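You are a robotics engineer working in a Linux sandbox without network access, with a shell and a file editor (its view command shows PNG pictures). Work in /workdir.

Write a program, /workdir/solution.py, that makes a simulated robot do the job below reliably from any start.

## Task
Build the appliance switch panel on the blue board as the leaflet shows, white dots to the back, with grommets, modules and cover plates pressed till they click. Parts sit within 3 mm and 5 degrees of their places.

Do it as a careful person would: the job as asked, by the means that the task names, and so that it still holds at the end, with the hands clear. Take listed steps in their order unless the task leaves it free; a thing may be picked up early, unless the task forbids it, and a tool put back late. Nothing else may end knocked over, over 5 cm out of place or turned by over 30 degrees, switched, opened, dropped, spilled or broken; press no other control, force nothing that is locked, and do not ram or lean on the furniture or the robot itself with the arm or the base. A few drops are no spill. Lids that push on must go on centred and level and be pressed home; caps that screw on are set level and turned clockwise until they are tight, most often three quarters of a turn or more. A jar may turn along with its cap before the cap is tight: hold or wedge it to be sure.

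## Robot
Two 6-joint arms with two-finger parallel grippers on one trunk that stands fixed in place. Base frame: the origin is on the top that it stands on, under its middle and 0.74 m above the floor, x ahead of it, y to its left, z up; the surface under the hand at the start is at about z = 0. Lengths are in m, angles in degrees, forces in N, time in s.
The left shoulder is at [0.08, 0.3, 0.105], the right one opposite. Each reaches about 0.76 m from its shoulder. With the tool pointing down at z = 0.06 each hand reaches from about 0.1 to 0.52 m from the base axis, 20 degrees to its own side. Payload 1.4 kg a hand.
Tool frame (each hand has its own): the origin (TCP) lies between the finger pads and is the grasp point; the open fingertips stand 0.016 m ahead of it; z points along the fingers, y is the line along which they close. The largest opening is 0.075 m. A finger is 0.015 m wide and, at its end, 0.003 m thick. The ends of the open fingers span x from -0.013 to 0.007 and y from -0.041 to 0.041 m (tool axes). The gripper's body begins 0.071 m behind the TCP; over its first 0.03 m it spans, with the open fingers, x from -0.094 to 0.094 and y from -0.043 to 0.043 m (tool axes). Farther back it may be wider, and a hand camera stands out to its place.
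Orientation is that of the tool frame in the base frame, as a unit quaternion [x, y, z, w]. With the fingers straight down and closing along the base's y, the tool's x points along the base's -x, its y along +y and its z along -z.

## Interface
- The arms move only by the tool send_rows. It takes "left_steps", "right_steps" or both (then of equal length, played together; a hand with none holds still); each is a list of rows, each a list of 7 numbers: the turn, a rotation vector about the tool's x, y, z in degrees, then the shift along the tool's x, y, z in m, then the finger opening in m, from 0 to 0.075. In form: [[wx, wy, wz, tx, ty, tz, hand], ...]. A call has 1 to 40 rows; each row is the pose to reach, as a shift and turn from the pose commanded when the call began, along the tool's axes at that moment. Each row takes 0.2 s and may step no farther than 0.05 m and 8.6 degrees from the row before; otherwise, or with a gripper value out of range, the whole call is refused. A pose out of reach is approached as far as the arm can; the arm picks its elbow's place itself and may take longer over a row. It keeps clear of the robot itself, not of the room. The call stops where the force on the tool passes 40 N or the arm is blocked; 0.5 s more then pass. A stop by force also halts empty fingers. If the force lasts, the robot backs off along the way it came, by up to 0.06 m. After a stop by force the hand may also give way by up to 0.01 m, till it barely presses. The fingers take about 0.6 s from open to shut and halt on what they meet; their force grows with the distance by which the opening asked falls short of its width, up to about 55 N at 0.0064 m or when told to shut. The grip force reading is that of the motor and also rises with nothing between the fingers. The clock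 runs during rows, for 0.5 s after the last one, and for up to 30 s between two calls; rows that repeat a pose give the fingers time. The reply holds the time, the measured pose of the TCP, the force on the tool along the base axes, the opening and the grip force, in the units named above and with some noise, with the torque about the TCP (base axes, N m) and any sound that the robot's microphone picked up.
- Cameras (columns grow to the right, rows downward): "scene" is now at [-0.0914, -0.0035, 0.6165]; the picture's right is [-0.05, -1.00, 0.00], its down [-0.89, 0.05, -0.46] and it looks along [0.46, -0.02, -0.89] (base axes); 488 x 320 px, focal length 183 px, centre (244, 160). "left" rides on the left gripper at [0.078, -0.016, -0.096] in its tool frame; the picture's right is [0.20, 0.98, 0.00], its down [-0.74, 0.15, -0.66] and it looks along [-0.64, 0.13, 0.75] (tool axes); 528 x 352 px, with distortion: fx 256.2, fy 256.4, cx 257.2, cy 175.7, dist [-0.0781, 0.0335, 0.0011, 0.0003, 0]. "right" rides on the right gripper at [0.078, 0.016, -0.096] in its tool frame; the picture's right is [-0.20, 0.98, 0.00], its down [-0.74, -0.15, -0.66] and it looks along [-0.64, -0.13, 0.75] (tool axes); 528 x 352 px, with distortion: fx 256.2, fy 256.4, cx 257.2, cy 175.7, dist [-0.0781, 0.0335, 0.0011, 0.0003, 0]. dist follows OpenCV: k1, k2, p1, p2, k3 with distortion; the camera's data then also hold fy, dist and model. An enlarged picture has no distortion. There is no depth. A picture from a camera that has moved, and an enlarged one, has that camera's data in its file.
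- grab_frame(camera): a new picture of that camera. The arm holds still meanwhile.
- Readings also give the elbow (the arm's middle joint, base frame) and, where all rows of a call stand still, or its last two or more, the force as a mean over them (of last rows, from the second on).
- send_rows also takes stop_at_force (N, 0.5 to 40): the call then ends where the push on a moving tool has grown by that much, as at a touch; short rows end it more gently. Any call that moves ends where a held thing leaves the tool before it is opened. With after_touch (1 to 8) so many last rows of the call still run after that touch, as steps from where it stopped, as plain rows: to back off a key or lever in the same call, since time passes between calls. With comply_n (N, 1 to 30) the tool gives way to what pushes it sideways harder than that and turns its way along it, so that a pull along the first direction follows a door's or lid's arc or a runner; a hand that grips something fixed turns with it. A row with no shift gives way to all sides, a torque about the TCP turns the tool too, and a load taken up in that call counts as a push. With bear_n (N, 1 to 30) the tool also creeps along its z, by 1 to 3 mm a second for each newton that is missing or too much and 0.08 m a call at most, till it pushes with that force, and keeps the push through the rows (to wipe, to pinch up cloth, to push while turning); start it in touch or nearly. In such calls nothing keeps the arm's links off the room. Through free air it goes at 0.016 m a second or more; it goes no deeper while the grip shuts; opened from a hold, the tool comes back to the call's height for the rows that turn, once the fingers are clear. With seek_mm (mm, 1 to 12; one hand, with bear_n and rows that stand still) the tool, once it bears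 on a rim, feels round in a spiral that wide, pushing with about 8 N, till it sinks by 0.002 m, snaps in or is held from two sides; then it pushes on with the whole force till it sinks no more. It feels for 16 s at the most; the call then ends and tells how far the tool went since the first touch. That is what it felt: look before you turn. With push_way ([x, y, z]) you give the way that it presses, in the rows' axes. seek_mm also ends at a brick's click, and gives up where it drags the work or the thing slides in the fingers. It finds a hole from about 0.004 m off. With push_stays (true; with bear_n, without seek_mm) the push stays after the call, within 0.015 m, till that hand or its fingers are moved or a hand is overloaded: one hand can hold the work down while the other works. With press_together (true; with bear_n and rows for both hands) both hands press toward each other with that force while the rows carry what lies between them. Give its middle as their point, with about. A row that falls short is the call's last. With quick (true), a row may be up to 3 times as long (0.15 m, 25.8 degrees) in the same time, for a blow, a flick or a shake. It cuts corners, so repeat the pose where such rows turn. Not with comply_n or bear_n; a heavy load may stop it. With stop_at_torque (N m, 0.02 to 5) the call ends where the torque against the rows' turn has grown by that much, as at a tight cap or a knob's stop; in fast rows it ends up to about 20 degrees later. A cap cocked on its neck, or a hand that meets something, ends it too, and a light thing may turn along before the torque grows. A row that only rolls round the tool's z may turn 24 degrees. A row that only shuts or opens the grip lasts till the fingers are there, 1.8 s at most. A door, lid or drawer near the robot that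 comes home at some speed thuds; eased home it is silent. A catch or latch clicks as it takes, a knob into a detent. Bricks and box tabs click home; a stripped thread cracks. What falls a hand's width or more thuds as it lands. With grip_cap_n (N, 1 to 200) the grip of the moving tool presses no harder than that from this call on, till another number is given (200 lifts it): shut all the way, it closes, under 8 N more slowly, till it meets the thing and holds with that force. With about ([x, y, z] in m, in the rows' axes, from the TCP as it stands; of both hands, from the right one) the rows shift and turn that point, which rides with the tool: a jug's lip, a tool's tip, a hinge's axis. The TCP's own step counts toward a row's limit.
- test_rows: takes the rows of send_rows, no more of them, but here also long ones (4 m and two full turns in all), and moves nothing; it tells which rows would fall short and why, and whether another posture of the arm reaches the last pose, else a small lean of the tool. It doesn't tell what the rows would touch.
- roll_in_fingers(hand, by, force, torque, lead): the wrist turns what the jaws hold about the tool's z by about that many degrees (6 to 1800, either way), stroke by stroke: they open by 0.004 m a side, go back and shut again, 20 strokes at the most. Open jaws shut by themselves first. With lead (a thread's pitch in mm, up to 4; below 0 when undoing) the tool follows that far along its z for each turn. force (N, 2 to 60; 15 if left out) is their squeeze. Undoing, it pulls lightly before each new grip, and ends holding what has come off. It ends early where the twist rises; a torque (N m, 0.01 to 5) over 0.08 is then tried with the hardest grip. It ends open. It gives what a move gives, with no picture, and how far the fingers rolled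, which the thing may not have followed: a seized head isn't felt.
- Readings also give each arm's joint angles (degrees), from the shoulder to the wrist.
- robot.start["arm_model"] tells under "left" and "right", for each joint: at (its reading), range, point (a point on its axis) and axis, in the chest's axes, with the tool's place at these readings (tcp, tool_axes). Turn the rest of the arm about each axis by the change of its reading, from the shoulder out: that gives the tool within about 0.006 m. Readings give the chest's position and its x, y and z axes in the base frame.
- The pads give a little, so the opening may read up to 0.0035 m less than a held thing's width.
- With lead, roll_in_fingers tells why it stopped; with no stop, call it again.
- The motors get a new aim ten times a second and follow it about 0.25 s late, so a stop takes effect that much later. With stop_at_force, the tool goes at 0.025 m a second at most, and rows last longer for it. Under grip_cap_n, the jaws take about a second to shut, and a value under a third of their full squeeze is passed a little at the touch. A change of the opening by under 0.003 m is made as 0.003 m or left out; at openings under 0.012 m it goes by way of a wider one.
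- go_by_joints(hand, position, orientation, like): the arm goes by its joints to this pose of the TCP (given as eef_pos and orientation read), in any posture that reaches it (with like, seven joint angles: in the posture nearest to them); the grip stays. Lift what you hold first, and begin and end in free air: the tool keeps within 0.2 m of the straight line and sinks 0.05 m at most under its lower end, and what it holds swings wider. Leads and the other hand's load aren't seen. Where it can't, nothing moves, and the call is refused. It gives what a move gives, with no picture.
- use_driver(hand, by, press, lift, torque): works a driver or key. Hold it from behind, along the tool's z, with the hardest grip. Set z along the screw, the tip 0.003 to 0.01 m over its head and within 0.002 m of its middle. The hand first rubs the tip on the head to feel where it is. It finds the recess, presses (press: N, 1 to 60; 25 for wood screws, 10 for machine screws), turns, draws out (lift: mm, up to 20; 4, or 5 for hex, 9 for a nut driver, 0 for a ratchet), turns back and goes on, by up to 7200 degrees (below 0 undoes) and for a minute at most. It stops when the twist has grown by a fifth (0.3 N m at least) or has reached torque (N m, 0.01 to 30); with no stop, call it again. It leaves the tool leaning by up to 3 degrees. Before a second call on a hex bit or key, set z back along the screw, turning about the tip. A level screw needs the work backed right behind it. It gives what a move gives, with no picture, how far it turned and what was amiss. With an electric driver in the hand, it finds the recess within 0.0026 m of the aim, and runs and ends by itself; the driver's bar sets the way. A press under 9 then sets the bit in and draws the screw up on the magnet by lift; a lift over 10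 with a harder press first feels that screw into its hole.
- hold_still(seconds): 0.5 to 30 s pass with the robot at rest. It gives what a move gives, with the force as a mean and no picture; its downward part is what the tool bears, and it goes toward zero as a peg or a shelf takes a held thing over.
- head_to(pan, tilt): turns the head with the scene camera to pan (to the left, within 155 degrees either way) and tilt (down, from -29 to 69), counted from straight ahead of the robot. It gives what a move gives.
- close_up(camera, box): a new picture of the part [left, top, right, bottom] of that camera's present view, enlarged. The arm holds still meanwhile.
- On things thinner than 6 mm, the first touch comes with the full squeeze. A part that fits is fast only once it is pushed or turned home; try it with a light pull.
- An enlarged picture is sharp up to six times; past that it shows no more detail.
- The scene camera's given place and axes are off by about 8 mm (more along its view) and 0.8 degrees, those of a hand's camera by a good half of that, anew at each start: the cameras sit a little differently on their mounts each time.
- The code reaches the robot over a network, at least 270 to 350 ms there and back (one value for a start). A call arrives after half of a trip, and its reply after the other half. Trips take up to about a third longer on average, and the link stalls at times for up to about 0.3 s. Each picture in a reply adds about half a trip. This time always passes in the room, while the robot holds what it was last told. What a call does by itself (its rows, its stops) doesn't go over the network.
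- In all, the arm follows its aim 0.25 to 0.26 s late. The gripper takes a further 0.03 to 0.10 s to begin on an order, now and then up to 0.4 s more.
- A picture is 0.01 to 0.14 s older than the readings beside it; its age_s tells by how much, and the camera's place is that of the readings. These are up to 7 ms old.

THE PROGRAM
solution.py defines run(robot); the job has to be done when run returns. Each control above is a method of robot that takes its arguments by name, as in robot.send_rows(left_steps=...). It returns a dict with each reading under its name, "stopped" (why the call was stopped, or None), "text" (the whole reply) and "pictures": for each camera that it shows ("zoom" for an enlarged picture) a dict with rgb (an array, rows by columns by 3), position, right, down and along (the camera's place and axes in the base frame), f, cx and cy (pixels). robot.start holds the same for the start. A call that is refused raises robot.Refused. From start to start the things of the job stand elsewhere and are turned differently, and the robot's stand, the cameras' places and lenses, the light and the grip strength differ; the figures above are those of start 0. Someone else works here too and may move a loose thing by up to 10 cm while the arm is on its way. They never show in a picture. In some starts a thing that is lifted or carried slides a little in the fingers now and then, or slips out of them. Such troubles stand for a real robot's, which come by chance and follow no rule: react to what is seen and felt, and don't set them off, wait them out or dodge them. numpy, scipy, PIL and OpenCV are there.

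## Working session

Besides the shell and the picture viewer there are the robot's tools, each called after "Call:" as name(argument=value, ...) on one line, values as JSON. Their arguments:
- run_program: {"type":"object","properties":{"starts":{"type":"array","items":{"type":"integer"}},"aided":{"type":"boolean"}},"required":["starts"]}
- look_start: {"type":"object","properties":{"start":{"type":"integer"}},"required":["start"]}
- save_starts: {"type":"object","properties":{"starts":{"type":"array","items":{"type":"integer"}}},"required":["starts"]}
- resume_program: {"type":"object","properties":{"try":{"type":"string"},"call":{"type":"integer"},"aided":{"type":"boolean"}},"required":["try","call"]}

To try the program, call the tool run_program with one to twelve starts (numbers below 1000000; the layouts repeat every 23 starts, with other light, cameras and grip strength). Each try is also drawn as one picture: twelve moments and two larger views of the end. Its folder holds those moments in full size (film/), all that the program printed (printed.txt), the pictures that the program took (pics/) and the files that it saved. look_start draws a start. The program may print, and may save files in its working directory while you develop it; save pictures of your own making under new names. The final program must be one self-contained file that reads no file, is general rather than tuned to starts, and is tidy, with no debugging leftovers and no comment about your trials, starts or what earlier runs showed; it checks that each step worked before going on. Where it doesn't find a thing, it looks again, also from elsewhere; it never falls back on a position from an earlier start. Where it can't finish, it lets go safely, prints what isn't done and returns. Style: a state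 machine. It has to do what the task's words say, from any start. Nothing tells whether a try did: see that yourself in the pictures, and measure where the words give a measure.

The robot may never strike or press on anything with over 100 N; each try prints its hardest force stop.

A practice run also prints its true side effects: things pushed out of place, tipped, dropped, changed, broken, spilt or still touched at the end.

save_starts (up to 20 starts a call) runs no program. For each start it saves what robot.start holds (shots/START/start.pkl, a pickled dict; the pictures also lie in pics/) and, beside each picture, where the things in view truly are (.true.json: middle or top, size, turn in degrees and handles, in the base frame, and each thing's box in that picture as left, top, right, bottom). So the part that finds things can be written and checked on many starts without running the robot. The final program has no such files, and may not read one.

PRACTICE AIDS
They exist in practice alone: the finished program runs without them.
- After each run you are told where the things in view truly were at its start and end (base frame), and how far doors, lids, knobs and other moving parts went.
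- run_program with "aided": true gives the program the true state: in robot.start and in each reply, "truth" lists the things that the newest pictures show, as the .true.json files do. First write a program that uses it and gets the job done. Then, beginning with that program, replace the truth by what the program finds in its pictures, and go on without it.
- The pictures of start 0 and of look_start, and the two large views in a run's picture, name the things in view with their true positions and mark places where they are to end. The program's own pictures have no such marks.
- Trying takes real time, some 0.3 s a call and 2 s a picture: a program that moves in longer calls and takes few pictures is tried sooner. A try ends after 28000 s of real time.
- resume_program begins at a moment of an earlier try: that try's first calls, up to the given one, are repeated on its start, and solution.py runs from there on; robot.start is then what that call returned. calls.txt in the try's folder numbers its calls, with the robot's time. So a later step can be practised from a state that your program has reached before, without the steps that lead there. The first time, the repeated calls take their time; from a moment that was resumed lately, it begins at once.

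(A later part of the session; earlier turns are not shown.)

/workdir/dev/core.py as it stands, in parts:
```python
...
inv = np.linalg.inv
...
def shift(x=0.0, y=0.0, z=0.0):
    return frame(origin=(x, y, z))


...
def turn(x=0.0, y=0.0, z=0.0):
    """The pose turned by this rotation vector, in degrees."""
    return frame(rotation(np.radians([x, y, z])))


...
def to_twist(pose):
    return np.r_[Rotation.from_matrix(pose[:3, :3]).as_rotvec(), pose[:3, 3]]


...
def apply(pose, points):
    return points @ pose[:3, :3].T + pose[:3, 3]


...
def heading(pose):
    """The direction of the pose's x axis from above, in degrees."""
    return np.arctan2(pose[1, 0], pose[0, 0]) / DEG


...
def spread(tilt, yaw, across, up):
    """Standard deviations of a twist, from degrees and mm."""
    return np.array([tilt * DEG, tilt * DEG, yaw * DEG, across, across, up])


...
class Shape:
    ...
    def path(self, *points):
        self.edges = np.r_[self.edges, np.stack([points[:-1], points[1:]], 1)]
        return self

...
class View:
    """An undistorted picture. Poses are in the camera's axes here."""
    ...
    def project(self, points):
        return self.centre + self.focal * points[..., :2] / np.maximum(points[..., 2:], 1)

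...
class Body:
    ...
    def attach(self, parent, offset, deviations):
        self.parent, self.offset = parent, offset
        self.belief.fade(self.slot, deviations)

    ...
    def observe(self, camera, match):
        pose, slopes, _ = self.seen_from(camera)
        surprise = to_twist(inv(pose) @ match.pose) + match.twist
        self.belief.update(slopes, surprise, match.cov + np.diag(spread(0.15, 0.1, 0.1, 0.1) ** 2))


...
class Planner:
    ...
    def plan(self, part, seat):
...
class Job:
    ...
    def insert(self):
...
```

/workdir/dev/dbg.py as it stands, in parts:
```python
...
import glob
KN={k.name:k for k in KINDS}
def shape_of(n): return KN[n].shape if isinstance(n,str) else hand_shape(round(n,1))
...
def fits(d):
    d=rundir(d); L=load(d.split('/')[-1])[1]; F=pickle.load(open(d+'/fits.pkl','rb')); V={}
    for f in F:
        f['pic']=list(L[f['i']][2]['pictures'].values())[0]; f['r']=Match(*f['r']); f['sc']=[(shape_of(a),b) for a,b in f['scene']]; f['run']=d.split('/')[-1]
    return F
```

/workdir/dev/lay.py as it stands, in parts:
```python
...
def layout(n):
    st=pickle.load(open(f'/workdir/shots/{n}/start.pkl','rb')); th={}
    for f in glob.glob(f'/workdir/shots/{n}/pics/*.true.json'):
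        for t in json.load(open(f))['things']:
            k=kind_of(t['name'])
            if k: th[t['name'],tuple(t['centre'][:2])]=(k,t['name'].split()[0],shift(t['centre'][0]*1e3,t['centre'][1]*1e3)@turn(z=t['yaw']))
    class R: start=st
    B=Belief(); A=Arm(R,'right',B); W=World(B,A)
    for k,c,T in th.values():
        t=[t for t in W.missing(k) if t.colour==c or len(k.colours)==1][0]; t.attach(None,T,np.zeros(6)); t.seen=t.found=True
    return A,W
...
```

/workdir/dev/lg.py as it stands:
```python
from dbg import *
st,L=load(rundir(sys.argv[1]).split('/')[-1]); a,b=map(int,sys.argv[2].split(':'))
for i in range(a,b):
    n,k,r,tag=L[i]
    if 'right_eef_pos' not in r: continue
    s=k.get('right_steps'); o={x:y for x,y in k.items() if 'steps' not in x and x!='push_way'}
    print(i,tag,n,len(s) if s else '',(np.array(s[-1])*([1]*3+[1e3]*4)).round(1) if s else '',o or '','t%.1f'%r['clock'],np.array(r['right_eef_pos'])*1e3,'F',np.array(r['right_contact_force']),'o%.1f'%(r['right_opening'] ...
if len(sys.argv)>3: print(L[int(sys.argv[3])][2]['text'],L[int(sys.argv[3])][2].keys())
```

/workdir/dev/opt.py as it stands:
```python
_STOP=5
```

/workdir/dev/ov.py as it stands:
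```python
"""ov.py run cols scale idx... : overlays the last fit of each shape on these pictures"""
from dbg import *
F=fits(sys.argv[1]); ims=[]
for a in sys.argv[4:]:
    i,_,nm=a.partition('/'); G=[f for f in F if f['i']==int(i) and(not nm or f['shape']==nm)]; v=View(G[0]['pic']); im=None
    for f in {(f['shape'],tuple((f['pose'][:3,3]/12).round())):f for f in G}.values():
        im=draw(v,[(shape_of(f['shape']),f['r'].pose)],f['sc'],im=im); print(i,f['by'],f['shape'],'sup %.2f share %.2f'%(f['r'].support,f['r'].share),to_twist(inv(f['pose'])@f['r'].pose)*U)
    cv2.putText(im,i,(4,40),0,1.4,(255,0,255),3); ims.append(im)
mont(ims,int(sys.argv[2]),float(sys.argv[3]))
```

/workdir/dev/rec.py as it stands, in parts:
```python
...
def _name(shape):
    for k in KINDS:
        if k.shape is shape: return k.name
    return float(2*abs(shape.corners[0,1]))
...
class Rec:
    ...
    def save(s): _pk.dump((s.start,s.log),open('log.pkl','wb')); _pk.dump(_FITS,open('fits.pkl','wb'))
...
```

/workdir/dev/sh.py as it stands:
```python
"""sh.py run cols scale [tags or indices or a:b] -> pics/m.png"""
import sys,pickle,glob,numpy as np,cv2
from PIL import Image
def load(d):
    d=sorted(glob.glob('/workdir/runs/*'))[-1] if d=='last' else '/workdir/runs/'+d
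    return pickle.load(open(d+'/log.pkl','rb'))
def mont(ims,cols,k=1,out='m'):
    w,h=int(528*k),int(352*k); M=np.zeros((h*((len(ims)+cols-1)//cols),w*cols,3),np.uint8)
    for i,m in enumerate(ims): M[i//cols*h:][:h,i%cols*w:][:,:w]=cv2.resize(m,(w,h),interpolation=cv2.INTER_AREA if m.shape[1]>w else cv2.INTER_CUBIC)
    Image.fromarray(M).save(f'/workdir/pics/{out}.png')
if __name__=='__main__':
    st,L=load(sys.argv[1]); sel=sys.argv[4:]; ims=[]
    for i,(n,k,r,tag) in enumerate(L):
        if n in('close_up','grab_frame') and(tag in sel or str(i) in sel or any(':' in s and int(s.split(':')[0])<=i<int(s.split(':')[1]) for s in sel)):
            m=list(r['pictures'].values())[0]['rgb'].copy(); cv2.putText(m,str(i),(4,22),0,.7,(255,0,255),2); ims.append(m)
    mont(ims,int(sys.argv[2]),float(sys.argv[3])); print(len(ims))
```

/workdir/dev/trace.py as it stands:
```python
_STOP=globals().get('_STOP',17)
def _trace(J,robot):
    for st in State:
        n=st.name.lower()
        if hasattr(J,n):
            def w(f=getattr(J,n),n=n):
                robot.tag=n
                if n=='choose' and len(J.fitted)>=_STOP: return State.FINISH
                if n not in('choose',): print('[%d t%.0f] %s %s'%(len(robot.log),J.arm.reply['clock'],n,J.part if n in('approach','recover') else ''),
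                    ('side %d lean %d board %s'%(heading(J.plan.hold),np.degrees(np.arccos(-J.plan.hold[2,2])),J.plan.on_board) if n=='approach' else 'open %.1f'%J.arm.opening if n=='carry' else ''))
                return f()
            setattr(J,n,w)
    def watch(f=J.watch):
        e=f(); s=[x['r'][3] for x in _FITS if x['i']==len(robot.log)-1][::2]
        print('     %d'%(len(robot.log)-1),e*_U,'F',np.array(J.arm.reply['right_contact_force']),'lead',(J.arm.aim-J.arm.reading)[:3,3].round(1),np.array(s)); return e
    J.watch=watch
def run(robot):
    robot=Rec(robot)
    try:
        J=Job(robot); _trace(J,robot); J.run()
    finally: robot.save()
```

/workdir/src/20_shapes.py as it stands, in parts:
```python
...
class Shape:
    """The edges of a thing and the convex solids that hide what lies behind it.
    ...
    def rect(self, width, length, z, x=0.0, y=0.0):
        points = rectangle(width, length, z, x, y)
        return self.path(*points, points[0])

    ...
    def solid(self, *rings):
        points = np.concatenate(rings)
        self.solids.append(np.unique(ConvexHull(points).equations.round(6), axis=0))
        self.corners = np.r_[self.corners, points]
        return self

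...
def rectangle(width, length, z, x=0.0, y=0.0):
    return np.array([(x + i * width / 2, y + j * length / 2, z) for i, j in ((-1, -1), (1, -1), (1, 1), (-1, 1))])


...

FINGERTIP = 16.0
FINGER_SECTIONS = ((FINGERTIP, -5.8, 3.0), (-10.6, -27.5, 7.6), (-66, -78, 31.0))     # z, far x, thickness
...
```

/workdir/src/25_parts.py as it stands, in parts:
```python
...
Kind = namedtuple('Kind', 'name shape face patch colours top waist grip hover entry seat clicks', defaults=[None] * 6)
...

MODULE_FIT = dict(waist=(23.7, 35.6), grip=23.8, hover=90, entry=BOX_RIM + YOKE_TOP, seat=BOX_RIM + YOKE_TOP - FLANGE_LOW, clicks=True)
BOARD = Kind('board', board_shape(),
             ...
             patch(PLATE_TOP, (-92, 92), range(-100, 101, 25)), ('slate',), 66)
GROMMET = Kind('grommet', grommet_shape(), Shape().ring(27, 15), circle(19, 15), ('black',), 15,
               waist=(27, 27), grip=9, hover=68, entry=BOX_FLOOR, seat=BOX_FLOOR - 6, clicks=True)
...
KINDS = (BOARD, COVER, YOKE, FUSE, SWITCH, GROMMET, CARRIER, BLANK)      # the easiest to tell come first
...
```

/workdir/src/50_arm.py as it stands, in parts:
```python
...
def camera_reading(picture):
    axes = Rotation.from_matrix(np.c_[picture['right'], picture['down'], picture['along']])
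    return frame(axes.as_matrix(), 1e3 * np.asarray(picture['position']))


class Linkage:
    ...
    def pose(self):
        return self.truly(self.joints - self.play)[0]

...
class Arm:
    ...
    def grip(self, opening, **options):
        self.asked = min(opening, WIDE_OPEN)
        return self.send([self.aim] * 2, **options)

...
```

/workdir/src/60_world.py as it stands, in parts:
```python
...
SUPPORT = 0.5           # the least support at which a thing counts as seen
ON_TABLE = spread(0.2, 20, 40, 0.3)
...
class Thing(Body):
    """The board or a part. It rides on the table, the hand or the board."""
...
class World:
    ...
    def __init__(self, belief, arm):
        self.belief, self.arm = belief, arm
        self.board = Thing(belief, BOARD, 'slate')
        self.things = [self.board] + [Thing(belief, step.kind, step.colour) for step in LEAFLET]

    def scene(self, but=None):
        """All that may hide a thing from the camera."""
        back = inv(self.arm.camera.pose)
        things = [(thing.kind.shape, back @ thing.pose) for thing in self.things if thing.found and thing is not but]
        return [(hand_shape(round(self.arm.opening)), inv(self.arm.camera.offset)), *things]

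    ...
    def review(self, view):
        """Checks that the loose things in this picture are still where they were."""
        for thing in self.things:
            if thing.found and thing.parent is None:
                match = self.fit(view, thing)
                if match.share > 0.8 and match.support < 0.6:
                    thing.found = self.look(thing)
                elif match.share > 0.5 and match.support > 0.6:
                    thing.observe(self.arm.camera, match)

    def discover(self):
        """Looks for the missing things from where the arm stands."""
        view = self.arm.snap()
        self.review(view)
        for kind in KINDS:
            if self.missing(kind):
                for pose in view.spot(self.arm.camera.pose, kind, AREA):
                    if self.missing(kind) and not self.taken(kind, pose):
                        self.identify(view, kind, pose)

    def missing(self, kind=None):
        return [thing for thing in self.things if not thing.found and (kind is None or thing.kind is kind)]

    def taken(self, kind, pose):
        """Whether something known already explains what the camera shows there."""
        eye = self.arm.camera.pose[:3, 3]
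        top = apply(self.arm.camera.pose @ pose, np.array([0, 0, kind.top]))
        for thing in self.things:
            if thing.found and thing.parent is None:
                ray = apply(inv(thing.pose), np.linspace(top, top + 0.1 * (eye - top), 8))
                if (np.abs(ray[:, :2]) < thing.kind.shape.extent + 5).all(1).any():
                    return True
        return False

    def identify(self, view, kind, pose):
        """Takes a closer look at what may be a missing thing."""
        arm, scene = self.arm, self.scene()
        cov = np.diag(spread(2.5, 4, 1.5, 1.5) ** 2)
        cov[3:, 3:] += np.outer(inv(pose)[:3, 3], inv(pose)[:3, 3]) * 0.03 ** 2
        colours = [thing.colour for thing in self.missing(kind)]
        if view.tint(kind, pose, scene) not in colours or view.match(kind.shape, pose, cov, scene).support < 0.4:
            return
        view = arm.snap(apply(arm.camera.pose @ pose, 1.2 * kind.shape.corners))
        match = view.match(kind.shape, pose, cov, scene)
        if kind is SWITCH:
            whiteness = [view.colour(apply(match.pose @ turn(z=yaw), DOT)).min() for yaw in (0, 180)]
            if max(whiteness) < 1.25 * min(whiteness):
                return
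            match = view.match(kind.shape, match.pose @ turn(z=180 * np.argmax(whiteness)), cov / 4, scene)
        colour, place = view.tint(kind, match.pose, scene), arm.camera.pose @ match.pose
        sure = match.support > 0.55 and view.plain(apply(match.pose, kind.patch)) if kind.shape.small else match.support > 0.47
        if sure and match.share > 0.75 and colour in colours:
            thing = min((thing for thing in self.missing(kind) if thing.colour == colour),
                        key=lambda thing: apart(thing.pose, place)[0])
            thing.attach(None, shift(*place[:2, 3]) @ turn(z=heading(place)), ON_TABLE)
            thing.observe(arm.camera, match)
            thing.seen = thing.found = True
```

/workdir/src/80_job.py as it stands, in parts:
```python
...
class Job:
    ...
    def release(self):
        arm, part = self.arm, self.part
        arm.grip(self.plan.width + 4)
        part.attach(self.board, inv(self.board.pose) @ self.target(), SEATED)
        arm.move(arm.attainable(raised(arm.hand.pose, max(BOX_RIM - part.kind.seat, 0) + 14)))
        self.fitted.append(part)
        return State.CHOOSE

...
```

```bash
cd /workdir; cat $(ls -d runs/* | tail -1)/printed.txt | cut -c1-200 | head -90
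```

```text
[0 t0] prepare  
[4 t9] search  
[44 t55] approach black grommet side 0 lean 0 board True
[53 t69] grasp  
[56 t73] carry  open 24.6
[57 t80] insert  
     57 [ 0.08 -0.01 -0.77  2.96  2.81 52.98] F [1.  0.6 1. ] lead [-0.7  0.5 -2.6] [0.92 0.87]
     59 [-0.21 -0.18 -0.03  0.33 -0.26 18.75] F [ 0.9 -0.9  0.2] lead [-0.5 -0.  -3. ] [0.95 0.88]
     61 [ 0.11  0.06  0.17 -0.55 -0.52  8.38] F [1.4 0.7 0.8] lead [ 0.3 -0.3 -2.7] [0.94 0.89]
     63 [ 0.41  0.26  0.24 -0.11 -0.06  3.39] F [-0.2  0.4 -0.1] lead [ 0.1 -0.1 -2.8] [0.94 0.9 ]
[64 t88] press  
     65 [ 0.33  0.33  0.18 -0.07 -0.23  1.09] F [ 0.1 -0.2  5.5] lead [ -4.4  -0.1 -10.3] [0.92 0.9 ]
     67 [ 0.23  0.37  0.13  0.01 -0.21  0.53] F [ 0.5  0.  10.3] lead [ -8.2  -0.1 -19.1] [0.9  0.88]
   >> 68 send_rows heard: snap
     69 [ 0.33  0.4   0.24 -0.01  0.3  -0.4 ] F [ 0.6  1.1 13.6] lead [-13.1  -0.8 -27.7] [0.91 0.9 ]
     71 [0.64 0.17 0.3  0.47 0.43 0.31] F [-0.3 -0.6  1.9] lead [-0.6  0.4 -3.7] [0.93 0.9 ]
[72 t100] release  
[74 t106] approach black grommet side 29 lean 0 board True
[91 t126] grasp  
[94 t130] carry  open 25.9
[95 t136] insert  
     95 [-1.3  -1.35  0.29 -6.43  1.78 31.62] F [0.9 1.  1.1] lead [-0.5  1.9  0.1] [0.92 0.9 ]
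     97 [-0.17 -0.29  0.59 -1.22 -1.19 16.26] F [ 0.4  0.5 -0.9] lead [-0.3 -0.1  1.4] [0.91 0.87]
     99 [-0.09  0.08  0.2   0.56 -1.35  9.83] F [0.3 1.5 0.6] lead [0.5 0.3 0.6] [0.9 0.9]
     101 [ 0.11  0.25 -0.23 -0.33 -0.83  9.57] F [ 0.1  0.3 -0.2] lead [ 1.3 -0.2  0.2] [0.91 0.9 ]
     103 [-0.05  0.13 -0.37  0.33  0.83  4.09] F [-2.1 -1.2  0. ] lead [ 0.6  0.8 -1. ] [0.9 0.9]
[104 t146] press  
     105 [-0.51  0.25 -0.27  0.27 -0.11  1.19] F [-0.3  0.9  4.1] lead [-1.5 -1.  -5.2] [0.9  0.89]
     107 [-0.63  0.3  -0.3   0.08 -0.23  0.96] F [ 0.8  1.7 10.2] lead [ -3.9  -1.8 -13. ] [0.9 0.9]
     109 [-0.71  0.33 -0.12 -0.   -0.23  0.87] F [ 0.1  0.2 14.1] lead [ -7.3  -1.5 -19.6] [0.89 0.89]
     111 [-0.75  0.09 -0.13  0.09 -0.11  0.7 ] F [ 0.9  1.  18.4] lead [-10.3  -2.5 -25.9] [0.89 0.89]
     113 [-0.99  0.28 -0.13 -0.38 -0.23  0.01] F [ 0.   0.6 19.9] lead [-13.5  -2.6 -30.2] [0.89 0.49]
     115 [-0.45  0.44 -0.26  0.01  0.11 -0.29] F [-0.5  0.8 25.8] lead [-16.8  -3.4 -37.3] [0.86 0.77]
     117 [-0.59 -0.29 -0.19  1.74 -0.08 -3.49] F [ 0.2  0.4 28.9] lead [-19.   -3.5 -41.9] [0.74 0.87]
     119 [-0.16  0.66 -0.29 -0.54  0.1   1.15] F [-1.4 -0.8  3.4] lead [-1.9 -1.  -5.4] [0.46 0.89]
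[120 t169] release  
[122 t174] approach steel yoke side 0 lean 0 board True
[131 t185] grasp  
[134 t189] carry  open 49.4
[135 t195] insert  
     135 [-0.07 -0.03  0.01 -1.52  0.42 23.28] F [1.9 0.2 0.9] lead [ 0.8 -0.6  3.5] [0.87 0.84]
     137 [-0.2  -0.06  0.05 -0.54 -0.47 22.68] F [ 0.6  0.4 -1.4] lead [ 1.3 -1.1  2.6] [0.87 0.85]
     139 [ 0.13  0.2   0.03  0.12  0.62 14.89] F [-0.3  0.9 -0.2] lead [ 0.8 -1.   1.7] [0.85 0.85]
     141 [ 0.12  0.23  0.03  0.71 -0.01  7.05] F [ 0.8  0.4 -0.5] lead [ 1.  -0.1  1.9] [0.87 0.83]
     143 [-0.04  0.05 -0.01  0.42  0.65  2.88] F [-0.6 -0.1 -0.6] lead [ 0.6  0.1 -1. ] [0.88 0.83]
[144 t205] press  
     145 [-0.25  0.16  0.03  0.36 -0.08  0.28] F [-1.1 -0.7  0.3] lead [-0.5 -0.3 -3.2] [0.89 0.83]
     147 [0.04 0.17 0.04 0.71 0.28 0.2 ] F [ 0.8 -0.1  0.3] lead [0.2 0.  1.2] [0.88 0.83]
[148 t210] release  
[150 t214] approach steel yoke side 0 lean 6 board True
[159 t225] grasp  
[162 t229] carry  open 49.4
[163 t235] insert  
     163 [ 0.18  0.21 -0.17 -0.39  0.1  28.63] F [-1.1 -1.3 -1.2] lead [ 1.2  0.5 -0.6] [0.9  0.85]
     165 [-0.12  0.19  0.17 -0.55  0.96 22.56] F [0.2 0.3 0.1] lead [ 0.2  0.4 -0.7] [0.86 0.87]
     167 [-0.19  0.12  0.18  0.24  0.42 12.29] F [0.8 1.1 0.2] lead [-0.4  0.8  0.4] [0.86 0.86]
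     169 [-0.01  0.02 -0.29  0.67  0.31  7.35] F [-1.4 -0.4  0.4] lead [-0.7  1.4  0.5] [0.84 0.83]
     171 [-0.14 -0.19  0.03  0.13 -0.55  0.22] F [-0.3 -0.3  1.2] lead [0.4 0.4 0.2] [0.86 0.84]
[172 t245] press  
     173 [-0.03 -0.22 -0.05  0.09 -0.75 -0.07] F [ 0.  -0.7  2.6] lead [-2.8 -0.9 -4.9] [0.86 0.83]
     175 [ 0.05 -0.3  -0.07  0.09 -0.61  0.26] F [-0.5 -0.1 -0.1] lead [-0.6  0.4 -0.1] [0.86 0.84]
[176 t250] release  
[178 t254] approach red switch side 0 lean 0 board True
[187 t265] grasp  
[190 t269] carry  open 40.8
[191 t275] insert  
     191 [ 0.26  0.61 -0.01  0.92  1.01 51.64] F [-0.8 -0.7 -0.6] lead [-1.   0.5 -0. ] [0.92 0.91 0.79]
     193 [-0.24  0.16  0.14  0.62 -1.05 33.2 ] F [ 0.  -0.2 -0.7] lead [ 0.1  1.2 -1. ] [0.91 0.91 0.79]
     195 [-0.01 -0.11  0.12  0.59 -0.23 22.27] F [3.1 1.2 2.1] lead [ 0.4  1.6 -0.5] [0.92 0.94 0.81]
     197 [ 0.16  0.11 -0.15 -0.35  0.45 17.41] F [1.7 1.6 0.7] lead [-0.1  1.3 -1. ] [0.92 0.94 0.8 ]
     199 [ 0.11  0.04 -0.17  0.07 -0.06  8.17] F [-0.5 -0.3 -0.6] lead [0.  1.4 0.7] [0.92 0.94 0.81]
     201 [ 0.17  0.31 -0.16 -0.59  0.    2.31] F [-0.1  0.2  0.1] lead [-0.   0.6 -1.9] [0.92 0.93 0.82]
[202 t289] press  
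     203 [ 0.27  0.14 -0.4  -0.56 -0.25  1.44] F [ 0.  -0.2  5.3] lead [ -2.    1.8 -11.1] [0.92 0.94 0.8 ]
     205 [ 0.3   0.14 -0.67 -0.47 -0.29  1.37] F [0.2 0.8 8.7] lead [ -4.6   2.3 -19.9] [0.92 0.93 0.81]
     207 [ 0.37 -0.19 -0.84 -0.34 -0.26  1.07] F [ 0.6 -0.1 13.8] lead [ -7.6   2.2 -29.8] [0.91 0.92 0.79]
   >> 208 send_rows heard: snap
     209 [ 0.27 -0.32 -0.8  -0.05 -0.03  0.25] F [ 1.9  1.4 19. ] lead [-11.1   3.2 -39.1] [0.91 0.93 0.8 ]
     211 [ 0.43 -0.59 -0.67  0.4  -0.05  0.94] F [ 1.6 -0.2  1.1] lead [-0.6  2.3 -1.9] [0.89 0.93 0.79]
[212 t306] release  
   >> 213 send_rows stopped in row 5 (right hand): the held thing left the tool; the commanded pose is now the measured one
[214 t310] finish  
```

```bash
cd /workdir; python3 dev/lg.py 020 73:97;  python3 dev/ov.py 020 3 0.8 77 83 89 93 107 115 
```

```text
73 release send_rows 9 [ -0.    0.    0.    0.1  -1.7 -51.7  31. ]  t105.5 [ 361.2 -147.6   86.2] F [-1.  -1.2 -1.2] o30.5 g 0.1 
74 approach send_rows 8 [   0.5   -0.4   54.1  106.3 -154.4   33.4   39. ]  t108.8 [ 504.7 -270.5   59.1] F [-2.6  0.3 -0.9] o39.4 g 0.0 
76 approach send_rows 3 [-0.3  1.8  0.5  1.7  2.3 14.3 39. ]  t111.0 [ 502.5 -270.8   56. ] F [ 1.9 -0.7  3.1] o39.4 g 0.1 
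78 approach send_rows 3 [ 0.   0.8 -0.  -0.2  1.3 10.9 39. ]  t113.0 [ 500.8 -268.8   52.6] F [-2.7 -0.2  6.9] o39.4 g 0.0 
80 approach send_rows 3 [-0.1  0.4 -0.7 -1.4  0.   7.9 39. ]  t115.3 [ 500.3 -271.4   50.9] F [-7.4 -2.1  6. ] o39.4 g 0.0 
82 approach send_rows 3 [-0.8 -0.1 -0.5 -2.1  0.9  6.7 39. ]  t117.3 [ 499.7 -268.3   35. ] F [-2.  -0.6  5.5] o39.4 g 0.1 
84 approach send_rows 3 [ 0.5 -1.2  0.3 -1.9 -1.  12.6 39. ]  t119.6 [ 501.9 -268.7   31. ] F [-1.4 -0.2  8.6] o39.4 g 0.1 
86 approach send_rows 3 [-0.2  0.5  0.1  0.5 -0.1  8.2 39. ]  t121.7 [ 502.2 -269.    29.5] F [-2.9 -0.2 10. ] o39.4 g 0.0 
88 approach send_rows 3 [-0.4  0.8  0.1  0.9  0.1  7.3 39. ]  t123.8 [ 502.1 -269.1   28.2] F [-9.1 -0.9 11. ] o39.2 g 0.0 
90 approach send_rows 3 [-0.3  0.3 -0.1  0.8  0.2  6.3 39. ]  t126.0 [ 502.2 -269.8   27.7] F [-10.4  -0.4  11.4] o39.2 g 0.1 
91 grasp send_rows 2 [-0.  0. -0. -0. -0. -0.  0.] {'grip_cap_n': 25} t128.2 [ 501.1 -269.3   23.2] F [-1.   0.4 14.4] o25.9 g 22.3 
92 grasp send_rows 3 [  0.    0.   -0.   -0.7  -0.4 -12.    0. ]  t129.6 [ 500.6 -269.7   24.8] F [-6.6 -1.   7.1] o25.9 g 22.4 
94 carry send_rows 20 [  1.5  -0.2 -53.5 124.3 223.9 -71.2   0. ]  t136.2 [ 288.1 -135.8   75. ] F [0.9 1.  1.1] o25.9 g 22.7 
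96 insert send_rows 4 [ 1.8 -0.6  0.4  4.6  5.3 13.8  0. ]  t138.8 [ 281.8 -138.1   60.2] F [ 0.4  0.5 -0.9] o25.9 g 22.0 
77 fit<track grommet sup 0.83 share 1.00 [ 0.01  0.   -0.22  0.18  0.2   0.1 ]
83 fit<track grommet sup 0.85 share 1.00 [-0.01  0.01  0.15 -0.1  -0.19  0.  ]
89 fit<track grommet sup 0.84 share 1.00 [ 0.   -0.    0.12  0.24  0.12 -0.12]
93 fit<track grommet sup 0.84 share 0.87 [-0.04  0.02  0.39  0.34  0.33 -0.63]
107 fit<track board sup 0.90 share 0.16 [ 0.01  0.02 -0.05 -0.42 -0.33 -0.34]
107 fit<track grommet sup 0.90 share 0.86 [-0.    0.35 -0.08 -0.26 -0.03 -0.22]
115 fit<track board sup 0.85 share 0.14 [-0.08  0.07 -0.06  0.46 -0.46 -0.85]
115 fit<track grommet sup 0.88 share 0.86 [ 0.44  0.37 -0.06 -0.17  0.02  1.04]
```

View /workdir/pics/m.png

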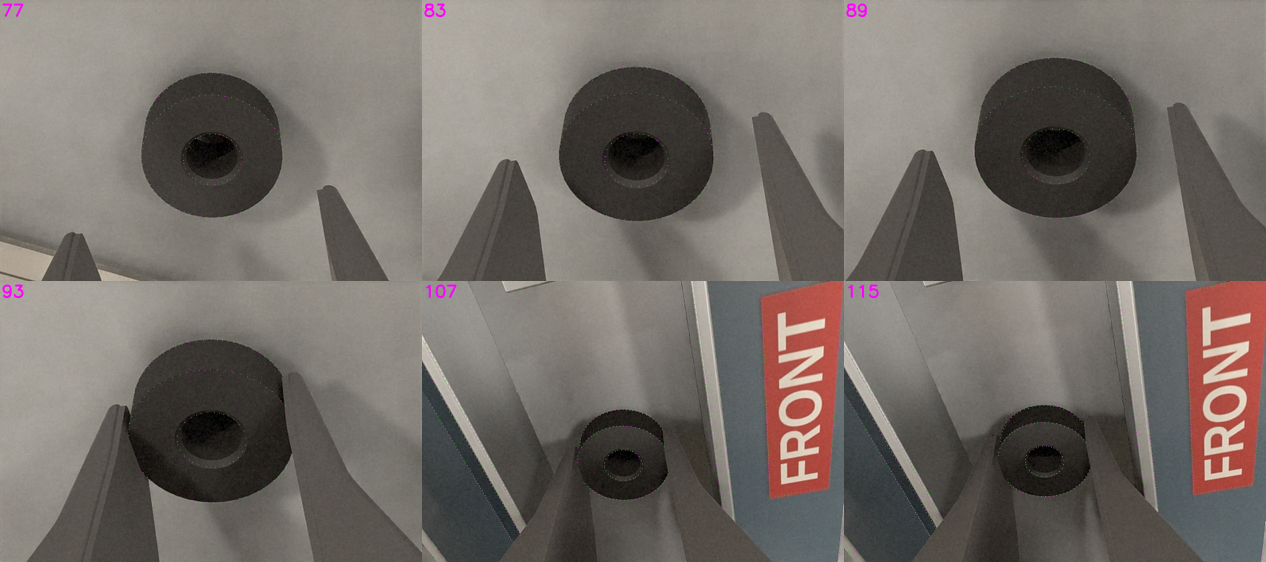

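```bash
cd /workdir; ls runs/020_start7/film; cp runs/020_start7/film/$(ls runs/020_start7/film | sed -n 5p) pics/a.png; python3 -c "
from PIL import Image; print(Image.open('/workdir/pics/a.png').size)"
```

```text
00_0s.png
01_23s.png
02_39s.png
03_62s.png
04_80s.png
05_103s.png
06_122s.png
07_151s.png
08_178s.png
09_220s.png
10_261s.png
11_317s.png
(640, 400)
```

View /workdir/runs/020_start7/film/06_122s.png

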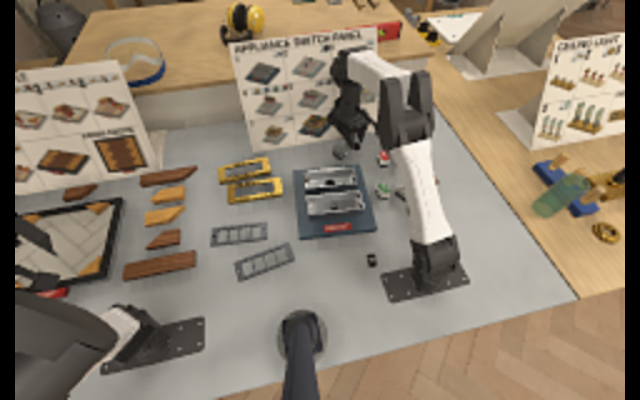

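```bash
cd /workdir; python3 - <<'E'
import json,glob,collections
for n in (0,3,7,13):
    names=collections.OrderedDict()
    for f in glob.glob(f'shots/{n}/pics/*.true.json'):
        for t in json.load(open(f))['things']:
            if not any(w in t['name'] for w in('yoke','module','carrier','grommet','cover')): names[t['name']]=(t['centre'],t['size'],t['yaw'])
    print(n,dict(names))
E
```

```text
0 {'blue mounting board': ([0.323, -0.138, 0.033], [0.2, 0.22, 0.066], -93.0)}
3 {'blue mounting board': ([0.339, -0.136, 0.033], [0.2, 0.22, 0.066], -88.0)}
7 {'blue mounting board': ([0.321, -0.143, 0.033], [0.2, 0.22, 0.066], -96.0)}
13 {'blue mounting board': ([0.317, -0.135, 0.033], [0.2, 0.22, 0.066], -90.0), 'oak parquet block': ([0.37, 0.3, 0.009], [0.098, 0.039, 0.018], -90.0)}
```

```bash
cd /workdir; cat > dev/leaf.py <<'E'
from dbg import *
import json
ims=[]
for n in range(20):
    st=pickle.load(open(f'/workdir/shots/{n}/start.pkl','rb')); p=st['pictures']['scene']; v=View(p); C=camera_reading(p)
    # top-down rectification on z=0: x 400..760 (up), y 250..-550 (right)
    X,Y=np.meshgrid(np.arange(760,400,-2.),np.arange(250,-550,-2.),indexing='ij'); P=np.stack([X,Y,0*X],-1)
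    uv=v.project(apply(inv(C),P)).astype(np.float32); im=cv2.remap(p['rgb'],uv,None,cv2.INTER_CUBIC)
    for x in(550,600,650): im[(760-x)//2,::4]=(255,0,0)
    for y in(100,0,-100,-200,-300,-400): im[::4,(250-y)//2]=(0,0,255) if y else (0,160,0)
    cv2.putText(im,str(n),(2,16),0,.6,(255,0,255),2); ims.append(im)
from PIL import Image
Image.fromarray(np.vstack([np.hstack(ims[i:i+4]) for i in range(0,20,4)])).save('/workdir/pics/m.png')
E
python3 dev/leaf.py
```

```text
(no output)
```

View /workdir/pics/m.png

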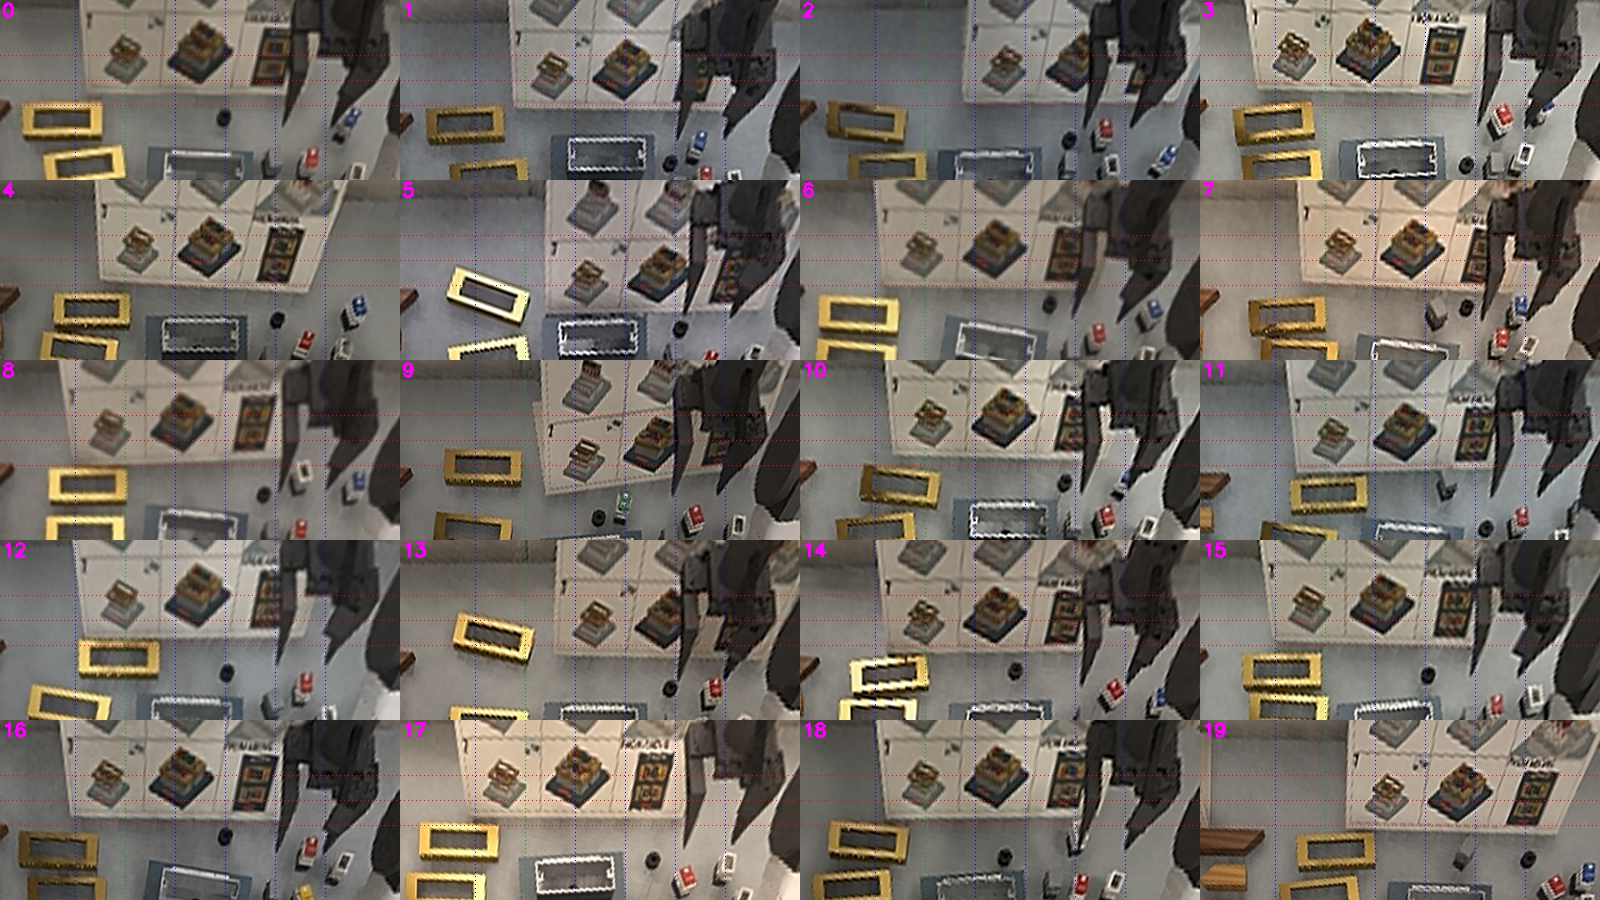

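```bash
cd /workdir; python3 - <<'E'
import sys; sys.path.insert(0,'dev')
from dbg import *
from PIL import Image
st,L=load('016_start3'); p=L[-1][2]['pictures']['zoom']; print(p['rgb'].shape,p['f'],p['cx'],p['cy'])
im=cv2.resize(p['rgb'],None,fx=2,fy=2,interpolation=cv2.INTER_CUBIC)
st,L=load('016_start5'); w=[l[2]['pictures']['zoom']['rgb'] for l in L if l[3]=='wide' and l[0]=='close_up']
b=np.vstack([cv2.resize(w[0],(480,320)),cv2.resize(w[7],(480,320))]); print(im.shape)
Image.fromarray(np.hstack([im[:640],b[:im.shape[0]]])).save('pics/m.png')
E
```

```text
(320, 488, 3) 1419.2 127.1 36.9
(640, 976, 3)
```

View /workdir/pics/m.png

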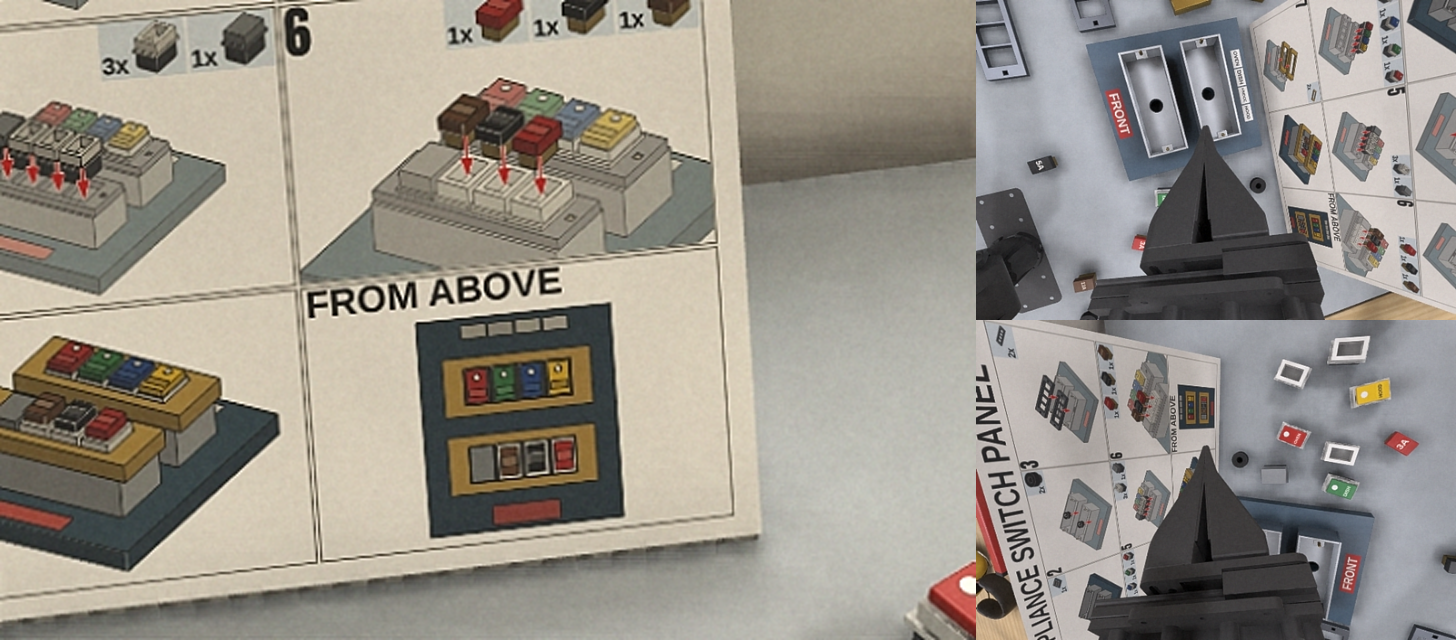

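```bash
cd /workdir; python3 - <<'E'
import sys; sys.path.insert(0,'dev')
from dbg import *
from PIL import Image
p=pickle.load(open('shots/4/start.pkl','rb'))['pictures']['scene']
im=cv2.resize(p['rgb'][10:140,170:340],None,fx=5,fy=5,interpolation=cv2.INTER_CUBIC)
Image.fromarray(im).save('pics/m.png')
E
```

```text
(no output)
```

View /workdir/pics/m.png

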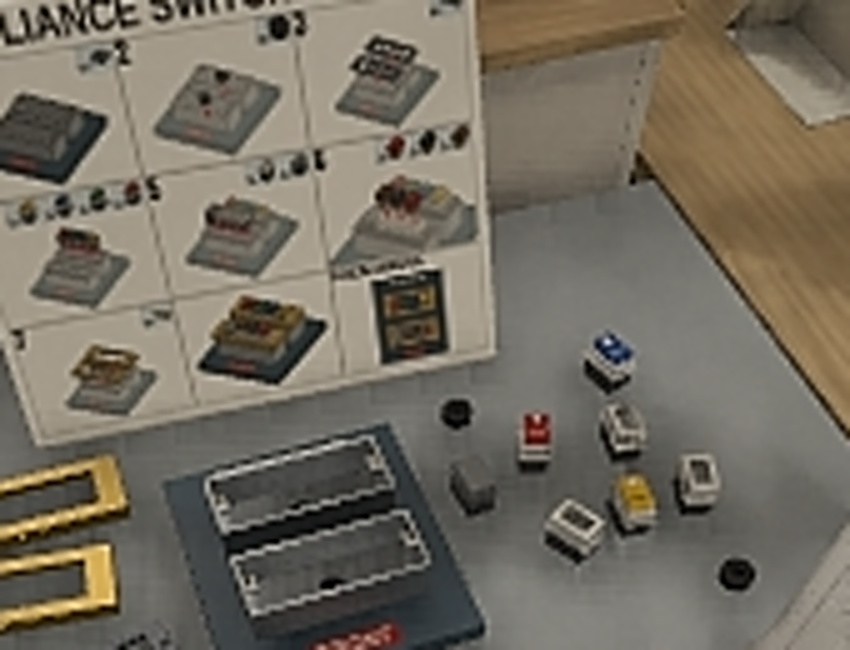

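```bash
cd /workdir; cat > dev/leaf2.py <<'E'
from dbg import *
from scipy.optimize import least_squares
p=pickle.load(open('/workdir/shots/4/start.pkl','rb'))['pictures']['scene']; v=View(p); C=camera_reading(p)
obs=np.array([(37,444),(496,355),(199,402),(347,374),(175,300),(331,272),(145,178),(315,148),(113,42),(292,13)])/5+(170,10)-.4
def pts(q):
    x,y,yaw,t,W,c,m,h=q; S=np.array([(-W/2,0),(W/2,0)]+[(s*c,m+i*h) for i in range(4) for s in(-1,1)])
    return apply(inv(C)@shift(x,y,2)@turn(z=yaw)@turn(x=90-t),np.c_[S,0*S[:,0]])
r=least_squares(lambda q:(v.project(pts(q))-obs).ravel(),[550,-150,-90,20,420,66,10,100]); print(r.x,np.abs(r.fun).max())
x,y,yaw,t,W,c,m,h=r.x; T=inv(C)@shift(x,y,2)@turn(z=yaw)@turn(x=90-t)
X,Y=np.meshgrid(np.arange(-240,240,1.),np.arange(440,-30,-1.)); im=cv2.remap(p['rgb'],v.project(apply(T,np.stack([X,Y,0*X],-1))).astype(np.float32),None,cv2.INTER_CUBIC)
for y in range(0,440,50): im[440-y,::5]=(255,0,0)
from PIL import Image; Image.fromarray(im).save('/workdir/pics/m.png')
E
python3 dev/leaf2.py
```

```text
[ 548.14 -157.61  -93.69   30.12  414.26   66.56    7.07   85.41] 0.5818335255871432
```

View /workdir/pics/m.png

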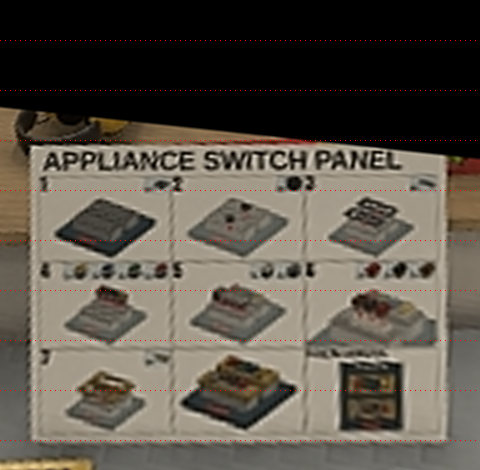

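```bash
cd /workdir; python3 - <<'E'
p='src/20_shapes.py'; s=open(p).read()
s=s.replace("FINGERTIP = 16.0","""def stand_shape():
    \"\"\"The leaflet, an A3 sheet of three by three pictures that leans back on its stand.\"\"\"
    sheet = Shape().rect(420, 297, 0, y=148.5).rect(400, 256, 0, y=138).rect(133.3, 256, 0, y=138).rect(400, 85.3, 0, y=138)
    shape, leaning = Shape(), shift(z=2) @ turn(x=60)
    shape.edges = apply(leaning, sheet.edges)
    return shape.solid(apply(leaning, rectangle(420, 297, 0, y=148.5)), rectangle(420, 170, 0, y=85))


FINGERTIP = 16.0""")
open(p,'w').write(s)
p='src/25_parts.py'; s=open(p).read()
s=s.replace("GROMMET = Kind(","STAND = Kind('leaflet', stand_shape(), None, None, ('white',), 260)\nGROMMET = Kind(").replace("grip=23.8","grip=25.2")
open(p,'w').write(s)
p='src/60_world.py'; s=open(p).read()
s=s.replace("""        self.things = [self.board] + [""","""        self.stand = Thing(belief, STAND, 'white')
        self.things = [self.board, self.stand] + [""")
s=s.replace("""            if thing.found and thing.parent is None:
                match =""","""            if thing.found and thing.parent is None and thing is not self.stand:
                match =""")
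s=s.replace("""                        self.identify(view, kind, pose)
""","""                        self.identify(view, kind, pose)
            if self.board.found and not self.stand.found:
                self.find_stand(view)

    def find_stand(self, view):
        \"\"\"Looks for the leaflet behind the board, so that the hand can keep off it.\"\"\"
        back, cov = inv(self.arm.camera.pose), np.diag(spread(0.5, 4, 14, 2) ** 2)
        x, y = self.board.pose[:2, 3]
        seeds = [shift(x + ahead, y + aside) @ turn(z=-90) for ahead in range(140, 320, 25) for aside in range(-160, 121, 28)]
        matches = [view.match(STAND.shape, back @ seed, cov, self.scene()) for seed in seeds]
        match = max(matches, key=lambda match: match.support * (match.share > 0.3))
        if match.support > SUPPORT and match.share > 0.3:
            self.adopt(self.stand, match)

    def adopt(self, thing, match):
        \"\"\"Takes a match for a thing that stands on the table.\"\"\"
        place = self.arm.camera.pose @ match.pose
        thing.attach(None, shift(*place[:2, 3]) @ turn(z=heading(place)), ON_TABLE)
        thing.observe(self.arm.camera, match._replace(cov=match.cov + np.diag(spread(1, 0.3, 2, 2) ** 2) * (thing is self.stand)))
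        thing.seen = thing.found = True
""")
s=s.replace("""            thing.attach(None, shift(*place[:2, 3]) @ turn(z=heading(place)), ON_TABLE)
            thing.observe(arm.camera, match)
            thing.seen = thing.found = True
""","""            self.adopt(thing, match)
""")
s=s.replace("""            if thing.found and thing.parent is None:
                ray""","""            if thing.found and thing.parent is None and thing is not self.stand:
                ray""")
open(p,'w').write(s)
p='src/80_job.py'; s=open(p).read()
s=s.replace("arm.grip(self.plan.width + 4)","arm.grip(max(arm.opening + 1, self.plan.width) + 4)")
open(p,'w').write(s)
p='dev/trace.py'; s=open(p).read()
s=s.replace("'open %.1f'%J.arm.opening","'open %.1f in hand %s'%(J.arm.opening,to_twist(inv(J.part.offset)@inv(J.plan.hold))*_U)")
s=s.replace("                return f()\n","                r=f()\n                if n=='search': print('missing',[str(t) for t in J.world.missing()],'stand',J.world.stand.pose[:3,3],heading(J.world.stand.pose),sorted([round(x['r'][3],2) for x in _FITS if x['shape']=='leaflet' and x['r'][4]>.3])[-12:])\n                return r\n")
open(p,'w').write(s)
p='dev/rec.py'; s=open(p).read()
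s=s.replace("    for k in KINDS:\n        if k.shape is","    for k in KINDS+(STAND,):\n        if k.shape is"); open(p,'w').write(s)
p='dev/dbg.py'; s=open(p).read()
s=s.replace("for k in KINDS}","for k in KINDS+(STAND,)}"); open(p,'w').write(s)
E
echo "_STOP=17" > dev/opt.py; python3 dev/build.py rec.py opt.py trace.py; python3 -c "import solution"
```

```text
(no output)
```

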